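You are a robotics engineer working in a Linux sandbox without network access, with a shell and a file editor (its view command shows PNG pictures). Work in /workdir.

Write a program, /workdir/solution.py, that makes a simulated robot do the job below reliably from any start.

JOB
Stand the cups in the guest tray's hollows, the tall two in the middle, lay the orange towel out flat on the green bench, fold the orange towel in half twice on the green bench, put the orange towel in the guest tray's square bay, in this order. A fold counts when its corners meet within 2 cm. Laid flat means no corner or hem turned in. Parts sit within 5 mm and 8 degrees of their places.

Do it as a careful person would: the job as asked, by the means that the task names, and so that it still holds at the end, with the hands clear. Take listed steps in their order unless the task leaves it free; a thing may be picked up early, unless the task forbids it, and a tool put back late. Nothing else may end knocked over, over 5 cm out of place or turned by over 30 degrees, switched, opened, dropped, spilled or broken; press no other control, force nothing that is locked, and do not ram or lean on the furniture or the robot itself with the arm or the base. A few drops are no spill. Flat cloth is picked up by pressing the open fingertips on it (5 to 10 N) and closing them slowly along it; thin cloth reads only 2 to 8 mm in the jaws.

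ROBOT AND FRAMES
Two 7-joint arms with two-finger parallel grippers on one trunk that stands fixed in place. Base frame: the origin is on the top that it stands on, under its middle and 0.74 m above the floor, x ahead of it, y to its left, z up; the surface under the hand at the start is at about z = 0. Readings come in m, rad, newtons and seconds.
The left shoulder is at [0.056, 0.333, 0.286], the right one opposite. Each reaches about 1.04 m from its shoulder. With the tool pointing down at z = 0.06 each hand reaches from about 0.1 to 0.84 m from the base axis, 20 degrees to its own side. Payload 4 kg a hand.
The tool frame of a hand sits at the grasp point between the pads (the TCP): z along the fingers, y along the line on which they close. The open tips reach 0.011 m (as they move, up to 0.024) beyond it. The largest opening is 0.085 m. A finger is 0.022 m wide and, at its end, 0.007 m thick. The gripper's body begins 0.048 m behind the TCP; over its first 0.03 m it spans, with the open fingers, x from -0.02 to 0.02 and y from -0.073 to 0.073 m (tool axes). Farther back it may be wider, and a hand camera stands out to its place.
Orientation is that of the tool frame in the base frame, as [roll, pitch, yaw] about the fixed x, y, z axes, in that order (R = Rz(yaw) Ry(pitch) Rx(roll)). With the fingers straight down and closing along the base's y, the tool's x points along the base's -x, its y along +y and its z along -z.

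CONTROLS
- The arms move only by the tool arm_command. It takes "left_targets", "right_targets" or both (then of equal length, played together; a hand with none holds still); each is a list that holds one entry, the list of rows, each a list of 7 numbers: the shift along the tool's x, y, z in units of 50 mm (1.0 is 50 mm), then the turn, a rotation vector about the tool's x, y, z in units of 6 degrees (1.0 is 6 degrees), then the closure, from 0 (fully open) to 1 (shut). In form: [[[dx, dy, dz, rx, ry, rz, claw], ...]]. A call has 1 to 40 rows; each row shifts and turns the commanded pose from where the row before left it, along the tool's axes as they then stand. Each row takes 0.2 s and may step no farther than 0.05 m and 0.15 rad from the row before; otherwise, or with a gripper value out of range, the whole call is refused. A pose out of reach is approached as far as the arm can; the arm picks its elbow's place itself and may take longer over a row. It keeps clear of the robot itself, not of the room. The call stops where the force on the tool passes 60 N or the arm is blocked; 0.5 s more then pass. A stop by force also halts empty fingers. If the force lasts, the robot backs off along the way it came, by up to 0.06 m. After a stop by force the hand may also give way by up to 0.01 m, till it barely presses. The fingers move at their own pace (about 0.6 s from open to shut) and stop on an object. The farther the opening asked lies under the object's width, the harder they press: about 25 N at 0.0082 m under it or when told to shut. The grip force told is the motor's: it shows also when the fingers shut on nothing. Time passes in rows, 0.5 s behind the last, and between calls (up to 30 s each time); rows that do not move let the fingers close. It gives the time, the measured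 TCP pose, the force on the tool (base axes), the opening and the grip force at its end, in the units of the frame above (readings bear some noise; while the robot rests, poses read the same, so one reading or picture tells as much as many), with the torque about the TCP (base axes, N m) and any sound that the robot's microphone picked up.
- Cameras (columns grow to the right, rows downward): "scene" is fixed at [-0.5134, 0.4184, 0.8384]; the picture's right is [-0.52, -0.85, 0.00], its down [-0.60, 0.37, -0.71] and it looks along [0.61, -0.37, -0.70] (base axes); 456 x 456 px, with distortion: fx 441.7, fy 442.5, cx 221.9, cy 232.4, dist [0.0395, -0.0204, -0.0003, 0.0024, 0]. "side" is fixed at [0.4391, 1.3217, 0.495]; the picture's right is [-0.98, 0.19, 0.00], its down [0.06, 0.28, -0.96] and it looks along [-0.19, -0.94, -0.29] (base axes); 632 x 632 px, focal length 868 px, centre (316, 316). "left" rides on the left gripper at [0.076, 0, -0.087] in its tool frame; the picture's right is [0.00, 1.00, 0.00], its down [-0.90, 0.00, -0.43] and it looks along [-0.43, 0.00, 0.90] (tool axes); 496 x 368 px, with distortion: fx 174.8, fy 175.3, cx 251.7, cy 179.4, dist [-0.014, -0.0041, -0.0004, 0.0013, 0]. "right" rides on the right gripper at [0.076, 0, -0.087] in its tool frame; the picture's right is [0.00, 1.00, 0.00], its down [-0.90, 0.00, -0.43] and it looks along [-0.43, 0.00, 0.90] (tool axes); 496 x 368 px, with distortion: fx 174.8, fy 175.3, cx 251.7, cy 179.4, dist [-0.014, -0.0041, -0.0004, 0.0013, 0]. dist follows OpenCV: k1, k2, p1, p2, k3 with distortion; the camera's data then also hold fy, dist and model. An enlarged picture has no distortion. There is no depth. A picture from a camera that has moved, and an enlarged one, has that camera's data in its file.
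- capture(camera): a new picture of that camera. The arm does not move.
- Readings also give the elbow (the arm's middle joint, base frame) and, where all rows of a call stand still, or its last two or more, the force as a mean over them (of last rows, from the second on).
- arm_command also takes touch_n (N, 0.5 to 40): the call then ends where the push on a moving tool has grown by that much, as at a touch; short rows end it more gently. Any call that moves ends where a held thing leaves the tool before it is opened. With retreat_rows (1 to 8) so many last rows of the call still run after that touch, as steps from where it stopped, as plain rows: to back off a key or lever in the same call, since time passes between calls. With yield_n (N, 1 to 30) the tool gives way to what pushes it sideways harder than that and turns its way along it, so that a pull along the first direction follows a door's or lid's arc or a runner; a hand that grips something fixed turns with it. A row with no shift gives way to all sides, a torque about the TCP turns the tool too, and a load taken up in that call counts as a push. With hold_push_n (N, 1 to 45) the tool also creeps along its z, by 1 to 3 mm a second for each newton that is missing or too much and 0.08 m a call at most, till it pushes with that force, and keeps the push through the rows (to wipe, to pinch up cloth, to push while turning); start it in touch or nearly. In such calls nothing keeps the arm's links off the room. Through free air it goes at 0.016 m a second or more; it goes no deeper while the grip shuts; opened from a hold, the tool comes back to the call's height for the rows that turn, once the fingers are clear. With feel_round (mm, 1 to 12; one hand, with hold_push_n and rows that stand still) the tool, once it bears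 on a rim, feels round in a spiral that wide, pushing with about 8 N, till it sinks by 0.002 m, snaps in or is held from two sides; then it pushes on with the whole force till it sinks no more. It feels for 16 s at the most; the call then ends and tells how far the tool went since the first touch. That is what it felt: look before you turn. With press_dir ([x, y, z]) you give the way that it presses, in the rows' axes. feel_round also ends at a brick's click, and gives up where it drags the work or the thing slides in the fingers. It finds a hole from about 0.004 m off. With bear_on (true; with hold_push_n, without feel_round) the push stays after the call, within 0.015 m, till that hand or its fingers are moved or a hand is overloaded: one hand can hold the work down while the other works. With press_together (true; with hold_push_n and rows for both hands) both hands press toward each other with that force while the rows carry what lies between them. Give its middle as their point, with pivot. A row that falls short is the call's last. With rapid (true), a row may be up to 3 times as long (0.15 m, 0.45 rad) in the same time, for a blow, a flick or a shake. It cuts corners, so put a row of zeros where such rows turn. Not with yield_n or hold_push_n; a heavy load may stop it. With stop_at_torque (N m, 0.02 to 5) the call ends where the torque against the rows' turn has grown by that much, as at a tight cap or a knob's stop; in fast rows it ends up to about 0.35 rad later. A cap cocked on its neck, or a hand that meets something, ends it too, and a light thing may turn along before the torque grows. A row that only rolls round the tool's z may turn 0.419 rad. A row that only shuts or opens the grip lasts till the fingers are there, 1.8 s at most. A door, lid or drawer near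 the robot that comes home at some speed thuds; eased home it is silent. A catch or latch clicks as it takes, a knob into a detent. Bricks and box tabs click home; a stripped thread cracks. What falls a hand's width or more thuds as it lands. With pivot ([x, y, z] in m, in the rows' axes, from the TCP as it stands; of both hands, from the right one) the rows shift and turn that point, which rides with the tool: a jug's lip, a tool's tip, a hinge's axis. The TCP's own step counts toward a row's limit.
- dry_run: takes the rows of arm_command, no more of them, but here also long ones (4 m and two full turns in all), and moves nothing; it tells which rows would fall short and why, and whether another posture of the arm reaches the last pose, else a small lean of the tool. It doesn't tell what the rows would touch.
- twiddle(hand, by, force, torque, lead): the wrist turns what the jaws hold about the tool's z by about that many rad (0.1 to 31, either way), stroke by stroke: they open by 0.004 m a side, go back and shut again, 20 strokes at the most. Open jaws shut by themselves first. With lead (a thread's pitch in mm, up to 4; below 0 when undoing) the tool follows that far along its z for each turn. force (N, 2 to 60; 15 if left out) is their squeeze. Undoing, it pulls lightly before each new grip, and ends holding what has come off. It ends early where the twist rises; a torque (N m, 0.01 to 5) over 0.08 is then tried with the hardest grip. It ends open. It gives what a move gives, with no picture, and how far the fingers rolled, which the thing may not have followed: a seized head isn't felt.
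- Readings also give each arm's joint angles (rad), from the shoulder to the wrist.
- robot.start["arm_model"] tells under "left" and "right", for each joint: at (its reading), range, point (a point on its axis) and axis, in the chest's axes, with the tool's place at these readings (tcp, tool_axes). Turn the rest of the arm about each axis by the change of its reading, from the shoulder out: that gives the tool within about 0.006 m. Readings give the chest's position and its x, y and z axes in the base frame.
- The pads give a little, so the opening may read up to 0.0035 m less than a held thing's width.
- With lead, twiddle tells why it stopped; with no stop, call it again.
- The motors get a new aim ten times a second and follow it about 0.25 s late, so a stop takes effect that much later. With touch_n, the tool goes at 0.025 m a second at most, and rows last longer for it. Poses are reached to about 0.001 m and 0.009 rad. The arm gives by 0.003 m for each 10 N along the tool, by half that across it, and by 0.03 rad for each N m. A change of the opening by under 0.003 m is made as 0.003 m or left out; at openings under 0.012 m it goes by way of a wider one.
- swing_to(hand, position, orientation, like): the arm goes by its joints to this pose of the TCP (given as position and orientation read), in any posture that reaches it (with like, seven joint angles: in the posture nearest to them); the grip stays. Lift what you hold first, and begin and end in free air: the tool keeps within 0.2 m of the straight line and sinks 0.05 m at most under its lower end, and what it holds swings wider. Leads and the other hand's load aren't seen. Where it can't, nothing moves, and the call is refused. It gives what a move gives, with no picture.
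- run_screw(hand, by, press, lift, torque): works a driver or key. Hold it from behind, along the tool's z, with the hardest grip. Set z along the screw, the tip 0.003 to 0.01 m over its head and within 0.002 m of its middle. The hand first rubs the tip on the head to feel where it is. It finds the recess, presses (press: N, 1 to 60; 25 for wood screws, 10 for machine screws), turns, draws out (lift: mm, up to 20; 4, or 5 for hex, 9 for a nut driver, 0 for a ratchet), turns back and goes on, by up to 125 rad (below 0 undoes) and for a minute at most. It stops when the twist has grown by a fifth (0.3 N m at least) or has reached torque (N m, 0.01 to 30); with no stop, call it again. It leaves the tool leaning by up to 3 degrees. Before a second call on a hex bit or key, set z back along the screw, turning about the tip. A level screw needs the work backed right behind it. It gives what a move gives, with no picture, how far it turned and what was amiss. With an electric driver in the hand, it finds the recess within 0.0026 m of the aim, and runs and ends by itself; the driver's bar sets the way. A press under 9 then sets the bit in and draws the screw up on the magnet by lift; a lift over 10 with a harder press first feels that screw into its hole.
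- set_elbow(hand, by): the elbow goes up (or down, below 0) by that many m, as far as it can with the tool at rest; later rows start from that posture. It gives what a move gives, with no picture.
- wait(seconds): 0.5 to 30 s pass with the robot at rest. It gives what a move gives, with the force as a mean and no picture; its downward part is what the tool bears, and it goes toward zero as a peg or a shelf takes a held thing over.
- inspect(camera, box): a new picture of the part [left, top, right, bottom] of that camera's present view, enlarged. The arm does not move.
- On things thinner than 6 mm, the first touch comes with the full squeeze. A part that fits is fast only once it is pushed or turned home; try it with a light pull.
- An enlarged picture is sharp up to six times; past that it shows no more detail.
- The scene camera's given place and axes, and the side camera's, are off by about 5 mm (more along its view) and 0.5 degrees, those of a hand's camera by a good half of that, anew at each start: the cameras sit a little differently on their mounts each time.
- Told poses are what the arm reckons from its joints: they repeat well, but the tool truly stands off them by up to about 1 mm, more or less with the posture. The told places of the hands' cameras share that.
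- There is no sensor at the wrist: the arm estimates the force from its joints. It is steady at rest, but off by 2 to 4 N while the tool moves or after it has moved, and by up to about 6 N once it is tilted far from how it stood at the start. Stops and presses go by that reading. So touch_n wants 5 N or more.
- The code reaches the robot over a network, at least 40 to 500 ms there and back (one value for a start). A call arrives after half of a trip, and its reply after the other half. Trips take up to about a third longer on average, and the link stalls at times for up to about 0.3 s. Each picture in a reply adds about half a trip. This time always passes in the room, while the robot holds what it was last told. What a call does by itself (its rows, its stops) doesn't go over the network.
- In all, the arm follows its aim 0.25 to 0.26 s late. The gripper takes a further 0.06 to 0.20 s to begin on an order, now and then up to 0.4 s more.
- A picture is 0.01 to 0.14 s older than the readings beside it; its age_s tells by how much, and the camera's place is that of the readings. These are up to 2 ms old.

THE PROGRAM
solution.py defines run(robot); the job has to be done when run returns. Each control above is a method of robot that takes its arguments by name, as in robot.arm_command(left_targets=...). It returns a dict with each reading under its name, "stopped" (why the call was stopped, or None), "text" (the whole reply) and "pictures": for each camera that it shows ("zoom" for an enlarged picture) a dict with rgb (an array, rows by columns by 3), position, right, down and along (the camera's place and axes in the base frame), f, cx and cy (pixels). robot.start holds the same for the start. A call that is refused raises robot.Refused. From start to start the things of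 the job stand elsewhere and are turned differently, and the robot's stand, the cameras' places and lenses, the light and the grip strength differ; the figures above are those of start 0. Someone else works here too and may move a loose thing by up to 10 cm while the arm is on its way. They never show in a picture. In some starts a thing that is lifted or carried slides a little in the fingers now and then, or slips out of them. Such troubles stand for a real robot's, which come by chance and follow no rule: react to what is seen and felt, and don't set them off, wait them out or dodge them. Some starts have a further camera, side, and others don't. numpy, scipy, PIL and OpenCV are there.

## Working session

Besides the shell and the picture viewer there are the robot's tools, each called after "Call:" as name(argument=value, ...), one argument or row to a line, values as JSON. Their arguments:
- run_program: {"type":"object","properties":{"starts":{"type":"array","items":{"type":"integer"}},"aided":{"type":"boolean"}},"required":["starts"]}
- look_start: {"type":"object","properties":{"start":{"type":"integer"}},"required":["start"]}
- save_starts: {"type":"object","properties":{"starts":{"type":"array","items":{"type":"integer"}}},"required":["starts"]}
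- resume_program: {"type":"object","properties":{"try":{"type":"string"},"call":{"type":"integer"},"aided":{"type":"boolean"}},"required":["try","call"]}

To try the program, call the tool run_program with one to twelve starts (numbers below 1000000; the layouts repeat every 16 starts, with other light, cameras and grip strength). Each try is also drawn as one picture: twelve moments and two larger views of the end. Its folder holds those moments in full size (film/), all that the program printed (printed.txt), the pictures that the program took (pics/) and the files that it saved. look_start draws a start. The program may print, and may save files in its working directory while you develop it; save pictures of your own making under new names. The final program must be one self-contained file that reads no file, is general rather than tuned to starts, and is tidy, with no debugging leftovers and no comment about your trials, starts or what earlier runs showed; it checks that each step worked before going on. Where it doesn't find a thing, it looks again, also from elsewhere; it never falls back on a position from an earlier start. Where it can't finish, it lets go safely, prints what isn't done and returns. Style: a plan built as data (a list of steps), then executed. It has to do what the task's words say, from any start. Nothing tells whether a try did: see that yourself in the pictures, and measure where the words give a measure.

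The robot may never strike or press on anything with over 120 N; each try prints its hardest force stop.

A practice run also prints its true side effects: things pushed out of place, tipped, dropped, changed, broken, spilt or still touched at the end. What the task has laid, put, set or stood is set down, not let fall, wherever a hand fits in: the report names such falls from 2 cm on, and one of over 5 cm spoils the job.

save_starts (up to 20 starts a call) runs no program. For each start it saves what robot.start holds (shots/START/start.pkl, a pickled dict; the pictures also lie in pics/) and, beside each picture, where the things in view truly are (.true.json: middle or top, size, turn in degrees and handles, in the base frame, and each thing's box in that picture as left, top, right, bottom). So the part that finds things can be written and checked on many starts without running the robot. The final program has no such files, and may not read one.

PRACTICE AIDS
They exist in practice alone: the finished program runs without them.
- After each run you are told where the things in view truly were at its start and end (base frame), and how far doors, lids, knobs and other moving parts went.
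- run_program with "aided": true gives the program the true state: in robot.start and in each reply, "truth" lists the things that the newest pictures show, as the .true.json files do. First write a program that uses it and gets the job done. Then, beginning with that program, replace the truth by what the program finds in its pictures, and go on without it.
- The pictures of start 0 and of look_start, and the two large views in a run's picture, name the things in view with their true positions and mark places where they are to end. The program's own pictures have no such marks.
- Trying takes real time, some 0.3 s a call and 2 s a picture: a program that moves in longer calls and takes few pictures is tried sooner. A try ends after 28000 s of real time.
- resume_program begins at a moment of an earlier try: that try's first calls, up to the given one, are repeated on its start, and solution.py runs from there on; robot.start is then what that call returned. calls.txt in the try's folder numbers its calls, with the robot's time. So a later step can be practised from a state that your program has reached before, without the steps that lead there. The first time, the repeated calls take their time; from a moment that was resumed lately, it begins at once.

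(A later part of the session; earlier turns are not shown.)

Call:
run_program(
  starts=[0,1,2,3,4,5,6,7,8,9,10,11],
  aided=true,
)

```text
start 0: the program ran to its end; ended at 211 s after 76 calls; force stops 0; side effects: none; picture: runs/017_start0/film.png
truly, at the start (base frame, m): low tasting cup middle [0.213, 0.237, 0.014], turned -147.0 degrees; tall aroma cup middle [0.025, 0.18, 0.025], turned -79.0 degrees; tall aroma cup middle [0.1, 0.132, 0.025], turned 3.0 degrees; low tasting cup middle [0.183, 0.085, 0.014], turned -44.0 degrees; orange towel middle [0.408, -0.195, 0.019], its own corners [[0.423, -0.109, 0.002], [0.378, -0.175, 0.001], [0.329, -0.248, 0.001], [0.531, -0.185, 0.01]], 24% lying open; green bench top [0.345, -0.195, 0.0], turned -90.0 degrees; guest tray's square bay top [0.452, 0.23, 0.006], turned -90.0 degrees; guest tray middle [0.42, 0.23, 0.009], turned -90.0 degrees; red tape gun middle [0.254, 0.552, 0.029], turned 5.0 degrees
truly, at the end (base frame, m): low tasting cup middle [0.213, 0.237, 0.014], turned -147.0 degrees; tall aroma cup middle [0.025, 0.18, 0.025], turned -79.0 degrees; tall aroma cup middle [0.1, 0.132, 0.025], turned 3.0 degrees; low tasting cup middle [0.183, 0.085, 0.014], turned -44.0 degrees; orange towel middle [0.466, 0.209, 0.012], its own corners [[0.394, 0.16, 0.007], [0.389, 0.167, 0.007], [0.433, 0.114, 0.028], [0.421, 0.134, 0.007]], 30% lying open; green bench top [0.345, -0.195, 0.0], turned -90.0 degrees; guest tray's square bay top [0.452, 0.23, 0.006], turned -90.0 degrees; folded teal t-shirt middle [0.33, -0.61, 0.031], turned -89.0 degrees; folded teal t-shirt middle [0.34, -0.606, 0.01], turned -91.0 degrees; guest tray middle [0.42, 0.23, 0.009], turned -90.0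 degrees; teal t-shirt middle [0.629, -0.624, 0.032], its own corners (two of the hem, then the upper outer ends) [[0.611, -0.685, 0.007], [0.605, -0.625, 0.006], [0.609, -0.542, 0.006], [0.662, -0.693, 0.006]], the middle of its top edge [0.649, -0.57, 0.011], 22% lying open; bamboo basket middle [0.62, -0.63, 0.03], turned -90.0 degrees; red tape gun middle [0.254, 0.552, 0.029], turned 5.0 degrees

start 1: the program ran to its end; ended at 161 s after 54 calls; force stops 0; side effects: none; picture: runs/017_start1/film.png
truly, at the start (base frame, m): low tasting cup middle [0.133, 0.248, 0.014], turned -149.0 degrees; tall aroma cup middle [0.181, -0.034, 0.025], turned 55.0 degrees; tall aroma cup middle [0.242, 0.065, 0.025], turned -85.0 degrees; low tasting cup middle [0.092, 0.129, 0.014], turned 173.0 degrees; orange towel middle [0.336, -0.192, 0.019], its own corners [[0.345, -0.106, 0.002], [0.309, -0.172, 0.001], [0.254, -0.239, 0.002], [0.456, -0.179, 0.016]], 23% lying open; green bench top [0.345, -0.195, 0.0], turned -90.0 degrees; guest tray's square bay top [0.452, 0.23, 0.006], turned -90.0 degrees; guest tray middle [0.42, 0.23, 0.009], turned -90.0 degrees; red tape gun middle [0.254, 0.552, 0.029], turned 5.0 degrees
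truly, at the end (base frame, m): low tasting cup middle [0.133, 0.248, 0.014], turned -149.0 degrees; tall aroma cup middle [0.181, -0.034, 0.025], turned 55.0 degrees; tall aroma cup middle [0.242, 0.065, 0.025], turned -85.0 degrees; low tasting cup middle [0.092, 0.129, 0.014], turned 173.0 degrees; orange towel middle [0.457, 0.232, 0.011], its own corners [[0.395, 0.164, 0.007], [0.39, 0.171, 0.013], [0.4, 0.157, 0.01], [0.402, 0.162, 0.009]], 26% lying open; green bench top [0.345, -0.195, 0.0], turned -90.0 degrees; guest tray's square bay top [0.452, 0.23, 0.006], turned -90.0 degrees; folded teal t-shirt middle [0.33, -0.61, 0.031], turned -89.0 degrees; folded teal t-shirt middle [0.34, -0.606, 0.01], turned -91.0 degrees; guest tray middle [0.42, 0.23, 0.009], turned -90.0 degrees; teal t-shirt middle [0.629, -0.624, 0.032], its own corners (two of the hem, then the upper outer ends) [[0.611, -0.685, 0.007], [0.605, -0.625, 0.006], [0.609, -0.542, 0.006], [0.662, -0.693, 0.006]], the middle of its top edge [0.649, -0.57, 0.011], 22% lying open; bamboo basket middle [0.62, -0.63, 0.03], turned -90.0 degrees; red tape gun middle [0.254, 0.552, 0.029], turned 5.0 degrees

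start 2: the program ran to its end; ended at 157 s after 53 calls; force stops 0; side effects: none; picture: runs/017_start2/film.png
truly, at the start (base frame, m): low tasting cup middle [0.198, 0.125, 0.014], turned -149.0 degrees; tall aroma cup middle [0.091, 0.174, 0.025], turned 32.0 degrees; tall aroma cup middle [0.287, 0.072, 0.025], turned 93.0 degrees; low tasting cup middle [0.204, 0.282, 0.014], turned 76.0 degrees; orange towel middle [0.385, -0.156, 0.018], its own corners [[0.338, -0.055, 0.001], [0.353, -0.145, 0.001], [0.357, -0.294, 0.002], [0.469, -0.095, 0.021]], 23% lying open; green bench top [0.345, -0.195, 0.0], turned -90.0 degrees; guest tray's square bay top [0.452, 0.23, 0.006], turned -90.0 degrees; guest tray middle [0.42, 0.23, 0.009], turned -90.0 degrees; red tape gun middle [0.254, 0.552, 0.029], turned 5.0 degrees
truly, at the end (base frame, m): low tasting cup middle [0.198, 0.125, 0.014], turned -149.0 degrees; tall aroma cup middle [0.091, 0.174, 0.025], turned 32.0 degrees; tall aroma cup middle [0.285, 0.078, 0.025], turned 103.0 degrees; low tasting cup middle [0.204, 0.282, 0.014], turned 76.0 degrees; orange towel middle [0.455, 0.216, 0.013], its own corners [[0.368, 0.183, 0.007], [0.392, 0.167, 0.011], [0.435, 0.109, 0.026], [0.423, 0.127, 0.01]], 31% lying open; green bench top [0.345, -0.195, 0.0], turned -90.0 degrees; guest tray's square bay top [0.452, 0.23, 0.006], turned -90.0 degrees; folded teal t-shirt middle [0.33, -0.61, 0.031], turned -89.0 degrees; folded teal t-shirt middle [0.34, -0.606, 0.01], turned -91.0 degrees; guest tray middle [0.42, 0.23, 0.009], turned -90.0 degrees; teal t-shirt middle [0.629, -0.624, 0.032], its own corners (two of the hem, then the upper outer ends) [[0.611, -0.685, 0.007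], [0.605, -0.625, 0.006], [0.609, -0.542, 0.006], [0.662, -0.693, 0.006]], the middle of its top edge [0.649, -0.57, 0.011], 22% lying open; bamboo basket middle [0.62, -0.63, 0.03], turned -90.0 degrees; red tape gun middle [0.254, 0.552, 0.029], turned 5.0 degrees

start 3: the program ran to its end; ended at 156 s after 53 calls; force stops 0; side effects: none; picture: runs/017_start3/film.png
truly, at the start (base frame, m): low tasting cup middle [0.157, 0.306, 0.014], turned 104.0 degrees; tall aroma cup middle [0.23, 0.166, 0.025], turned 24.0 degrees; tall aroma cup middle [0.235, 0.059, 0.025], turned -28.0 degrees; low tasting cup middle [0.072, 0.091, 0.014], turned -93.0 degrees; orange towel middle [0.428, -0.257, 0.017], its own corners [[0.43, -0.169, 0.003], [0.402, -0.239, 0.001], [0.343, -0.33, 0.004], [0.536, -0.221, 0.013]], 25% lying open; green bench top [0.345, -0.195, 0.0], turned -90.0 degrees; guest tray's square bay top [0.452, 0.23, 0.006], turned -90.0 degrees; guest tray middle [0.42, 0.23, 0.009], turned -90.0 degrees; red tape gun middle [0.253, 0.552, 0.029], turned 5.0 degrees; leaflet middle [0.603, 0.775, 0.133], turned -90.0 degrees
truly, at the end (base frame, m): low tasting cup middle [0.157, 0.306, 0.014], turned 104.0 degrees; tall aroma cup middle [0.23, 0.166, 0.025], turned 24.0 degrees; tall aroma cup middle [0.235, 0.059, 0.025], turned -28.0 degrees; low tasting cup middle [0.072, 0.091, 0.014], turned -93.0 degrees; orange towel middle [0.455, 0.226, 0.012], its own corners [[0.386, 0.157, 0.007], [0.391, 0.171, 0.011], [0.404, 0.154, 0.019], [0.398, 0.157, 0.014]], 26% lying open; green bench top [0.345, -0.195, 0.0], turned -90.0 degrees; guest tray's square bay top [0.452, 0.23, 0.006], turned -90.0 degrees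; folded teal t-shirt middle [0.33, -0.61, 0.031], turned -89.0 degrees; folded teal t-shirt middle [0.34, -0.606, 0.01], turned -91.0 degrees; guest tray middle [0.42, 0.23, 0.009], turned -90.0 degrees; teal t-shirt middle [0.629, -0.624, 0.032], its own corners (two of the hem, then the upper outer ends) [[0.611, -0.685, 0.007], [0.606, -0.625, 0.006], [0.609, -0.542, 0.006], [0.662, -0.693, 0.006]], the middle of its top edge [0.649, -0.57, 0.011], 22% lying open; bamboo basket middle [0.62, -0.63, 0.03], turned -90.0 degrees; red tape gun middle [0.253, 0.552, 0.029], turned 5.0 degrees

start 4: the program ran to its end; ended at 132 s after 54 calls; force stops 0; side effects: none; picture: runs/017_start4/film.png
truly, at the start (base frame, m): low tasting cup middle [0.155, 0.342, 0.014], turned 88.0 degrees; tall aroma cup middle [0.181, 0.006, 0.025], turned 109.0 degrees; tall aroma cup middle [0.198, 0.269, 0.025], turned -162.0 degrees; low tasting cup middle [0.084, 0.056, 0.014], turned 172.0 degrees; orange towel middle [0.407, -0.25, 0.018], its own corners [[0.402, -0.143, 0.001], [0.374, -0.229, 0.001], [0.336, -0.345, 0.019], [0.503, -0.209, 0.019]], 24% lying open; green bench top [0.345, -0.195, 0.0], turned -90.0 degrees; guest tray's square bay top [0.452, 0.23, 0.006], turned -90.0 degrees; guest tray middle [0.42, 0.23, 0.009], turned -90.0 degrees; red tape gun middle [0.253, 0.552, 0.029], turned 5.0 degrees
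truly, at the end (base frame, m): low tasting cup middle [0.155, 0.342, 0.014], turned 88.0 degrees; tall aroma cup middle [0.181, 0.006, 0.025], turned 109.0 degrees; tall aroma cup middle [0.198, 0.269, 0.025], turned -162.0 degrees; low tasting cup middle [0.084, 0.056, 0.014], turned 172.0 degrees; orange towel middle [0.455, 0.234, 0.012], its own corners [[0.379, 0.184, 0.007], [0.395, 0.163, 0.011], [0.405, 0.152, 0.007], [0.388, 0.184, 0.013]], 28% lying open; green bench top [0.345, -0.195, 0.0], turned -90.0 degrees; guest tray's square bay top [0.452, 0.23, 0.006], turned -90.0 degrees; folded teal t-shirt middle [0.33, -0.61, 0.031], turned -89.0 degrees; folded teal t-shirt middle [0.34, -0.606, 0.01], turned -91.0 degrees; guest tray middle [0.42, 0.23, 0.009], turned -90.0 degrees; teal t-shirt middle [0.629, -0.624, 0.032], its own corners (two of the hem, then the upper outer ends) [[0.611, -0.685, 0.007], [0.606, -0.625, 0.006], [0.609, -0.542, 0.006], [0.662, -0.693, 0.006]], the middle of its top edge [0.649, -0.57, 0.011], 22% lying open; bamboo basket middle [0.62, -0.63, 0.03], turned -90.0 degrees; red tape gun middle [0.253, 0.552, 0.029], turned 5.0 degrees

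start 5: the program ran to its end; ended at 184 s after 64 calls; force stops 0; side effects: none; picture: runs/017_start5/film.png
truly, at the start (base frame, m): low tasting cup middle [0.167, 0.231, 0.014], turned -67.0 degrees; tall aroma cup middle [0.241, 0.295, 0.025], turned -156.0 degrees; tall aroma cup middle [0.087, 0.063, 0.025], turned 104.0 degrees; low tasting cup middle [0.18, 0.015, 0.014], turned -177.0 degrees; orange towel middle [0.436, -0.2, 0.017], its own corners [[0.408, -0.12, 0.002], [0.406, -0.193, 0.001], [0.377, -0.263, 0.002], [0.547, -0.145, 0.017]], 24% lying open; green bench top [0.345, -0.195, 0.0], turned -90.0 degrees; guest tray's square bay top [0.452, 0.23, 0.006], turned -90.0 degrees; guest tray middle [0.42, 0.23, 0.009], turned -90.0 degrees; red tape gun middle [0.253, 0.552, 0.029], turned 5.0 degrees
truly, at the end (base frame, m): low tasting cup middle [0.167, 0.231, 0.014], turned -67.0 degrees; tall aroma cup middle [0.241, 0.295, 0.025], turned -156.0 degrees; tall aroma cup middle [0.087, 0.063, 0.025], turned 104.0 degrees; low tasting cup middle [0.18, 0.015, 0.014], turned -177.0 degrees; orange towel middle [0.459, 0.226, 0.012], its own corners [[0.393, 0.152, 0.007], [0.406, 0.172, 0.015], [0.412, 0.15, 0.018], [0.408, 0.151, 0.013]], 27% lying open; green bench top [0.345, -0.195, 0.0], turned -90.0 degrees; guest tray's square bay top [0.452, 0.23, 0.006], turned -90.0 degrees; folded teal t-shirt middle [0.33, -0.61, 0.031], turned -89.0 degrees; folded teal t-shirt middle [0.34, -0.606, 0.01], turned -91.0 degrees; guest tray middle [0.42, 0.23, 0.009], turned -90.0 degrees; teal t-shirt middle [0.629, -0.624, 0.032], its own corners (two of the hem, then the upper outer ends) [[0.611, -0.685,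 0.007], [0.606, -0.625, 0.006], [0.609, -0.542, 0.006], [0.662, -0.693, 0.006]], the middle of its top edge [0.649, -0.57, 0.011], 22% lying open; bamboo basket middle [0.62, -0.63, 0.03], turned -90.0 degrees; red tape gun middle [0.253, 0.552, 0.029], turned 5.0 degrees

start 6: the program ran to its end; ended at 177 s after 69 calls; force stops 0; side effects: none; picture: runs/017_start6/film.png
truly, at the start (base frame, m): low tasting cup middle [0.107, -0.014, 0.014], turned 161.0 degrees; tall aroma cup middle [0.186, 0.227, 0.025], turned 178.0 degrees; tall aroma cup middle [0.198, 0.129, 0.025], turned 159.0 degrees; low tasting cup middle [0.073, 0.232, 0.014], turned -43.0 degrees; orange towel middle [0.369, -0.172, 0.018], its own corners [[0.337, -0.09, 0.007], [0.342, -0.167, 0.001], [0.315, -0.268, 0.002], [0.453, -0.103, 0.011]], 24% lying open; green bench top [0.295, -0.195, 0.0], turned -90.0 degrees; guest tray's square bay top [0.402, 0.23, 0.006], turned -90.0 degrees; guest tray middle [0.37, 0.23, 0.009], turned -90.0 degrees
truly, at the end (base frame, m): low tasting cup middle [0.107, -0.014, 0.014], turned 161.0 degrees; tall aroma cup middle [0.186, 0.227, 0.025], turned 178.0 degrees; tall aroma cup middle [0.198, 0.129, 0.025], turned 159.0 degrees; low tasting cup middle [0.073, 0.232, 0.014], turned -43.0 degrees; orange towel middle [0.403, 0.247, 0.014], its own corners [[0.332, 0.178, 0.007], [0.343, 0.192, 0.023], [0.347, 0.182, 0.027], [0.362, 0.183, 0.013]], 26% lying open; green bench top [0.295, -0.195, 0.0], turned -90.0 degrees; guest tray's square bay top [0.402, 0.23, 0.006], turned -90.0 degrees; guest tray middle [0.37, 0.23, 0.009], turned -90.0 degrees; folded teal t-shirt middle [0.28, -0.61, 0.031],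 turned -89.0 degrees; folded teal t-shirt middle [0.29, -0.606, 0.01], turned -91.0 degrees; teal t-shirt middle [0.579, -0.624, 0.032], its own corners (two of the hem, then the upper outer ends) [[0.561, -0.685, 0.007], [0.555, -0.625, 0.006], [0.559, -0.542, 0.006], [0.612, -0.693, 0.006]], the middle of its top edge [0.599, -0.57, 0.011], 22% lying open; bamboo basket middle [0.57, -0.63, 0.03], turned -90.0 degrees; red tape gun middle [0.204, 0.552, 0.029], turned 5.0 degrees

start 7: the program ran to its end; ended at 180 s after 71 calls; force stops 0; side effects: none; picture: runs/017_start7/film.png
truly, at the start (base frame, m): low tasting cup middle [0.118, 0.148, 0.014], turned 64.0 degrees; tall aroma cup middle [0.139, 0.065, 0.025], turned -74.0 degrees; tall aroma cup middle [0.193, 0.358, 0.025], turned 88.0 degrees; low tasting cup middle [0.233, 0.195, 0.014], turned 130.0 degrees; orange towel middle [0.408, -0.29, 0.015], its own corners [[0.433, -0.204, 0.003], [0.386, -0.268, 0.001], [0.307, -0.343, 0.002], [0.514, -0.266, 0.001]], 25% lying open; green bench top [0.345, -0.195, 0.0], turned -90.0 degrees; guest tray's square bay top [0.452, 0.23, 0.006], turned -90.0 degrees; guest tray middle [0.42, 0.23, 0.009], turned -90.0 degrees; red tape gun middle [0.253, 0.552, 0.029], turned 5.0 degrees
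truly, at the end (base frame, m): low tasting cup middle [0.118, 0.148, 0.014], turned 64.0 degrees; tall aroma cup middle [0.139, 0.065, 0.025], turned -74.0 degrees; tall aroma cup middle [0.193, 0.358, 0.025], turned 88.0 degrees; low tasting cup middle [0.233, 0.195, 0.014], turned 130.0 degrees; orange towel middle [0.466, 0.217, 0.012], its own corners [[0.392, 0.18, 0.007], [0.389, 0.168, 0.007], [0.448, 0.105, 0.021], [0.444, 0.133, 0.017]], 32% lying open; green bench top [0.345, -0.195, 0.0], turned -90.0 degrees; guest tray's square bay top [0.452, 0.23, 0.006], turned -90.0 degrees; folded teal t-shirt middle [0.33, -0.61, 0.031], turned -89.0 degrees; folded teal t-shirt middle [0.34, -0.606, 0.01], turned -91.0 degrees; guest tray middle [0.42, 0.23, 0.009], turned -90.0 degrees; teal t-shirt middle [0.629, -0.624, 0.032], its own corners (two of the hem, then the upper outer ends) [[0.611, -0.685, 0.007], [0.606, -0.625, 0.006], [0.609, -0.542, 0.006], [0.662, -0.693, 0.006]], the middle of its top edge [0.649, -0.57, 0.011], 22% lying open; bamboo basket middle [0.62, -0.63, 0.03], turned -90.0 degrees; red tape gun middle [0.253, 0.552, 0.029], turned 5.0 degrees

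start 8: the program ran to its end; ended at 201 s after 72 calls; force stops 0; side effects: none; picture: runs/017_start8/film.png
truly, at the start (base frame, m): low tasting cup middle [0.143, 0.087, 0.014], turned -16.0 degrees; tall aroma cup middle [0.12, 0.219, 0.025], turned -80.0 degrees; tall aroma cup middle [0.179, -0.005, 0.025], turned 155.0 degrees; low tasting cup middle [0.161, 0.307, 0.014], turned 129.0 degrees; orange towel middle [0.356, -0.185, 0.018], its own corners [[0.305, -0.062, 0.001], [0.328, -0.16, 0.001], [0.296, -0.224, 0.001], [0.478, -0.173, 0.006]], 25% lying open; green bench top [0.345, -0.195, 0.0], turned -90.0 degrees; guest tray's square bay top [0.452, 0.23, 0.006], turned -90.0 degrees; guest tray middle [0.42, 0.23, 0.009], turned -90.0 degrees; red tape gun middle [0.254, 0.552, 0.029], turned 5.0 degrees
truly, at the end (base frame, m): low tasting cup middle [0.143, 0.087, 0.014], turned -16.0 degrees; tall aroma cup middle [0.12, 0.219, 0.025], turned -80.0 degrees; tall aroma cup middle [0.179, -0.005, 0.025], turned 155.0 degrees; low tasting cup middle [0.161, 0.307, 0.014], turned 129.0 degrees; orange towel middle [0.455, 0.234, 0.012], its own corners [[0.39, 0.166, 0.007], [0.399, 0.166, 0.012], [0.396, 0.164, 0.01], [0.412, 0.16, 0.009]], 26% lying open; green bench top [0.345, -0.195, 0.0], turned -90.0 degrees; guest tray's square bay top [0.452, 0.23, 0.006], turned -90.0 degrees; folded teal t-shirt middle [0.33, -0.61, 0.031], turned -89.0 degrees; folded teal t-shirt middle [0.34, -0.606, 0.01], turned -91.0 degrees; guest tray middle [0.42, 0.23, 0.009], turned -90.0 degrees; teal t-shirt middle [0.629, -0.624, 0.032], its own corners (two of the hem, then the upper outer ends) [[0.611, -0.685, 0.007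], [0.605, -0.625, 0.006], [0.609, -0.542, 0.006], [0.662, -0.693, 0.006]], the middle of its top edge [0.649, -0.57, 0.011], 22% lying open; bamboo basket middle [0.62, -0.63, 0.03], turned -90.0 degrees; red tape gun middle [0.254, 0.552, 0.029], turned 5.0 degrees

start 9: the program ran to its end; ended at 158 s after 54 calls; force stops 0; side effects: none; picture: runs/017_start9/film.png
truly, at the start (base frame, m): low tasting cup middle [0.191, 0.261, 0.014], turned -74.0 degrees; tall aroma cup middle [0.0, 0.462, 0.025], turned 96.0 degrees; tall aroma cup middle [0.106, 0.231, 0.025], turned -10.0 degrees; low tasting cup middle [0.168, 0.39, 0.014], turned 50.0 degrees; orange towel middle [0.414, -0.021, 0.017], its own corners [[0.418, 0.065, 0.002], [0.388, -0.004, 0.001], [0.332, -0.101, 0.004], [0.522, 0.005, 0.018]], 23% lying open; green bench top [0.295, -0.045, 0.0], turned -90.0 degrees; guest tray's square bay top [0.402, 0.38, 0.006], turned -90.0 degrees; red tape gun middle [0.204, 0.702, 0.029], turned 5.0 degrees; guest tray middle [0.37, 0.38, 0.009], turned -90.0 degrees; leaflet middle [0.554, 0.925, 0.133], turned -90.0 degrees
truly, at the end (base frame, m): low tasting cup middle [0.191, 0.261, 0.014], turned -74.0 degrees; tall aroma cup middle [0.0, 0.462, 0.025], turned 96.0 degrees; tall aroma cup middle [0.106, 0.231, 0.025], turned -10.0 degrees; low tasting cup middle [0.168, 0.39, 0.014], turned 50.0 degrees; orange towel middle [0.399, 0.381, 0.012], its own corners [[0.323, 0.314, 0.007], [0.322, 0.343, 0.014], [0.325, 0.343, 0.012], [0.33, 0.329, 0.009]], 26% lying open; green bench top [0.295, -0.045, 0.0], turned -90.0 degrees; guest tray's square bay top [0.402, 0.38, 0.006], turned -90.0 degrees; folded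 teal t-shirt middle [0.28, -0.46, 0.031], turned -89.0 degrees; folded teal t-shirt middle [0.29, -0.456, 0.01], turned -91.0 degrees; guest tray middle [0.37, 0.38, 0.009], turned -90.0 degrees; teal t-shirt middle [0.579, -0.474, 0.032], its own corners (two of the hem, then the upper outer ends) [[0.561, -0.535, 0.007], [0.555, -0.475, 0.006], [0.559, -0.392, 0.006], [0.612, -0.543, 0.006]], the middle of its top edge [0.599, -0.42, 0.011], 22% lying open; bamboo basket middle [0.57, -0.48, 0.03], turned -90.0 degrees; red tape gun middle [0.204, 0.702, 0.029], turned 5.0 degrees

start 10: the program ran to its end; ended at 151 s after 61 calls; force stops 0; side effects: none; picture: runs/017_start10/film.png
truly, at the start (base frame, m): low tasting cup middle [0.24, 0.305, 0.014], turned 94.0 degrees; tall aroma cup middle [0.233, 0.245, 0.025], turned -179.0 degrees; tall aroma cup middle [0.215, 0.121, 0.025], turned -152.0 degrees; low tasting cup middle [0.048, 0.151, 0.014], turned 37.0 degrees; orange towel middle [0.375, -0.149, 0.015], its own corners [[0.401, -0.065, 0.002], [0.353, -0.127, 0.001], [0.272, -0.215, 0.001], [0.48, -0.139, 0.002]], 24% lying open; green bench top [0.345, -0.195, 0.0], turned -90.0 degrees; guest tray's square bay top [0.452, 0.23, 0.006], turned -90.0 degrees; guest tray middle [0.42, 0.23, 0.009], turned -90.0 degrees
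truly, at the end (base frame, m): low tasting cup middle [0.24, 0.305, 0.014], turned 94.0 degrees; tall aroma cup middle [0.233, 0.245, 0.025], turned -179.0 degrees; tall aroma cup middle [0.215, 0.121, 0.025], turned -152.0 degrees; low tasting cup middle [0.048, 0.151, 0.014], turned 37.0 degrees; orange towel middle [0.452, 0.234, 0.012], its own corners [[0.381, 0.178, 0.007], [0.386, 0.177, 0.015], [0.393, 0.161, 0.009], [0.386, 0.179, 0.009]], 26% lying open; green bench top [0.345, -0.195, 0.0], turned -90.0 degrees; guest tray's square bay top [0.452, 0.23, 0.006], turned -90.0 degrees; folded teal t-shirt middle [0.33, -0.61, 0.031], turned -89.0 degrees; folded teal t-shirt middle [0.34, -0.606, 0.01], turned -91.0 degrees; guest tray middle [0.42, 0.23, 0.009], turned -90.0 degrees; teal t-shirt middle [0.629, -0.624, 0.032], its own corners (two of the hem, then the upper outer ends) [[0.611, -0.685, 0.007], [0.605, -0.625, 0.006], [0.609, -0.542, 0.006], [0.662, -0.693, 0.006]], the middle of its top edge [0.649, -0.57, 0.011], 22% lying open; bamboo basket middle [0.62, -0.63, 0.03], turned -90.0 degrees; red tape gun middle [0.254, 0.552, 0.029], turned 5.0 degrees

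start 11: the program ran to its end; ended at 164 s after 53 calls; force stops 0; side effects: none; picture: runs/017_start11/film.png
truly, at the start (base frame, m): low tasting cup middle [0.223, 0.268, 0.014], turned 44.0 degrees; tall aroma cup middle [0.183, 0.14, 0.025], turned 34.0 degrees; tall aroma cup middle [0.124, 0.246, 0.025], turned -144.0 degrees; low tasting cup middle [0.176, 0.352, 0.014], turned 161.0 degrees; orange towel middle [0.395, -0.206, 0.016], its own corners [[0.389, -0.121, 0.002], [0.363, -0.194, 0.001], [0.32, -0.302, 0.004], [0.495, -0.159, 0.002]], 25% lying open; green bench top [0.345, -0.145, 0.0], turned -90.0 degrees; guest tray's square bay top [0.452, 0.28, 0.006], turned -90.0 degrees; guest tray middle [0.42, 0.28, 0.009], turned -90.0 degrees; red tape gun middle [0.254, 0.602, 0.029], turned 5.0 degrees
truly, at the end (base frame, m): low tasting cup middle [0.223, 0.268, 0.014], turned 44.0 degrees; tall aroma cup middle [0.183, 0.14, 0.025], turned 34.0 degrees; tall aroma cup middle [0.124, 0.246, 0.025], turned -144.0 degrees; low tasting cup middle [0.176, 0.352, 0.014], turned 161.0 degrees; orange towel middle [0.451, 0.285, 0.013], its own corners [[0.378, 0.227, 0.007], [0.384, 0.227, 0.012], [0.39, 0.212, 0.015], [0.421, 0.254, 0.011]], 26% lying open; green bench top [0.345, -0.145, 0.0], turned -90.0 degrees; guest tray's square bay top [0.452, 0.28, 0.006], turned -90.0 degrees; folded teal t-shirt middle [0.33, -0.56, 0.031], turned -89.0 degrees; folded teal t-shirt middle [0.34, -0.556, 0.01], turned -91.0 degrees; guest tray middle [0.42, 0.28, 0.009], turned -90.0 degrees; teal t-shirt middle [0.629, -0.574, 0.032], its own corners (two of the hem, then the upper outer ends) [[0.611, -0.635, 0.007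], [0.605, -0.575, 0.006], [0.609, -0.492, 0.006], [0.662, -0.643, 0.006]], the middle of its top edge [0.649, -0.52, 0.011], 22% lying open; bamboo basket middle [0.62, -0.58, 0.03], turned -90.0 degrees; red tape gun middle [0.254, 0.602, 0.029], turned 5.0 degrees
```

```bash
cd /workdir; cat > dev/pack.py <<'EOF'
import sys,glob
from PIL import Image,ImageDraw
run,tags=sys.argv[1],sys.argv[2].split(','); S=int(sys.argv[3]) if len(sys.argv)>3 else 240; q=int(sys.argv[4]) if len(sys.argv)>4 else 125
D=sorted(glob.glob(f'/workdir/runs/{run}_start*'),key=lambda d:int(d.split('start')[1])); n=min(6,len(D))
W=Image.new('RGB',(n*S,S*len(tags)*((len(D)+5)//6)))
for i,d in enumerate(D):
    for j,t in enumerate(tags):
        fs=sorted(glob.glob(f'{d}/v*_{t}.png'))
        if not fs: continue
        im=Image.open(fs[-1]).convert('RGB'); w,h=im.size; im=im.crop((w//2-q,h//2-q,w//2+q,h//2+q)).resize((S,S),Image.LANCZOS); ImageDraw.Draw(im).text((2,2),d.split('start')[1]+' '+t,fill=(0,0,255)); W.paste(im,(S*(i%6),S*(j+len(tags)*(i//6))))
W.save('/workdir/tmp/m.png')
EOF
python3 dev/sum9.py 017 | sed 's/ w0[^ ]* g[^ ]*//g; s/!!.*t [0-9.]* arm/!!/; s/F\[[^]]*\] //g; s/ opened=[0-9]*//g' | cut -c1-300; python3 dev/pack.py 017 fold2,bay
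```

```text
0: H3.1/0.0 A195(L33,c17,0.26) H7.4/1.6 A595(L213,c17,0.8) H2.3/2.3 A73(L256,c10,0.97) iron A737(L262,c6,0.97) iron A74(L263,c8,0.98) 
    VAR 0 0.055 0.035 0.03 H2.3/2.3 hang=11 laid=10 1=10(z15) H9.0 hang=54 laid=53 2=63(z26) H2.0 pinched=64 hang=69 laid=70 bay=69(z35) BAY [0.014, -0.021]
1: H5.9/2.2 A614(L218,c12,0.8) H2.2/2.2 A752(L268,c6,0.99) 
    VAR 1 0.075 0.035 0.03 H2.2/2.2 hang=33 laid=9 1=9(z15) H3.3 hang=37 laid=22 2=22(z27) H4.4 pinched=24 hang=23 laid=16 bay=17(z34) BAY [0.005, 0.002]
2: H4.1/2.0 A656(L231,c11,0.84) H2.4/2.4 A758(L270,c7,0.97) 
    VAR 2 0.055 0.0 0.03 H2.0/2.4 hang=36 laid=10 1=10(z15) H8.0 hang=59 laid=97 2=98(z35) H2.0 pinched=99 hang=97 laid=101 bay=100(z44) BAY [0.003, -0.014]
3: H4.0/1.2 A591(L210,c18,0.78) H2.4/2.4 A746(L266,c4,0.97) 
    VAR 3 0.075 0.0 0.03 H2.0/2.0 hang=13 laid=11 1=11(z14) H3.2 hang=33 laid=27 2=27(z26) H2.8 pinched=26 hang=27 laid=21 bay=21(z37) BAY [0.003, -0.004]
4: H3.2/2.4 A582(L220,c12,0.77) H2.4/2.4 A747(L266,c4,0.98) 
    VAR 4 0.055 0.035 0.04 H2.4/2.4 hang=19 laid=8 1=8(z14) H3.6 hang=51 laid=57 2=53(z23) H4.3 pinched=53 hang=47 laid=41 bay=41(z32) BAY [0.003, 0.004]
5: H3.6/2.1 A606(L210,c3,0.8) H4.0/2.3 A604(L207,c5,0.79) H2.3/2.3 A735(L264,c8,0.98) 
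    VAR 5 0.075 0.035 0.04 H2.3/2.3 hang=15 laid=14 1=14(z15) H3.6 hang=40 laid=23 2=24(z35) H3.2 pinched=24 hang=23 laid=26 bay=24(z37) BAY [0.007, -0.004]
6: H2.7/2.4 A586(L211,c21,0.79) H2.4/2.4 A728(L261,c9,0.98) iron A729(L262,c9,0.98) iron A729(L262,c8,0.98) 
    VAR 6 0.055 0.0 0.04 H2.4/2.4 hang=22 laid=25 1=25(z15) H3.6 hang=50 laid=36 2=36(z33) H6.0 pinched=32 hang=31 laid=30 bay=30(z39) BAY [0.001, 0.017]
7: H3.2/2.0 A566(L188,c12,0.75) H3.2/2.4 A584(L211,c10,0.76) H2.4/2.4 A743(L259,c8,0.95) iron A743(L264,c7,0.96) 
    VAR 7 0.075 0.0 0.04 H2.0/2.4 hang=21 laid=23 1=22(z14) H9.2 hang=65 laid=89 2=89(z32) H8.4 pinched=86 hang=91 laid=94 bay=94(z36) BAY [0.014, -0.013]
8: H2.3/2.3 A552(L200,c17,0.74) H2.3/0.0 A597(L199,c5,0.8) H2.3/2.3 A73(L262,c5,0.98) iron A732(L264,c3,0.98) 
    VAR 8 0.055 0.035 0.05 H2.3/2.3 hang=19 laid=10 1=10(z16) H3.5 hang=45 laid=23 2=23(z24) H4.3 pinched=24 hang=23 laid=23 bay=23(z31) BAY [0.003, 0.004]
9: H3.6/2.3 A609(L210,c20,0.81) H2.3/2.3 A74(L267,c5,0.97) 
    VAR 9 0.075 0.035 0.05 H2.3/2.3 hang=21 laid=12 1=12(z15) H3.3 hang=27 laid=16 2=16(z26) H3.3 pinched=14 hang=13 laid=30 bay=29(z32) BAY [-0.003, 0.001]
10: H4.0/2.5 A56(L203,c11,0.75) H2.5/2.5 A741(L263,c4,0.98) iron A744(L267,c3,0.99) 
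    VAR 10 0.055 0.0 0.05 H2.5/2.5 hang=22 laid=9 1=9(z14) H10.5 hang=34 laid=27 2=27(z20) H4.0 pinched=26 hang=26 laid=21 bay=21(z37) BAY [0.0, 0.004]
11: H2.9/2.0 A605(L212,c9,0.79) H2.3/2.3 A758(L269,c5,0.99) 
    VAR 11 0.075 0.0 0.05 H2.3/2.3 hang=26 laid=55 1=55(z15) H3.2 hang=53 laid=55 2=55(z28) H4.8 pinched=55 hang=55 laid=52 bay=52(z37) BAY [-0.001, 0.005]
```

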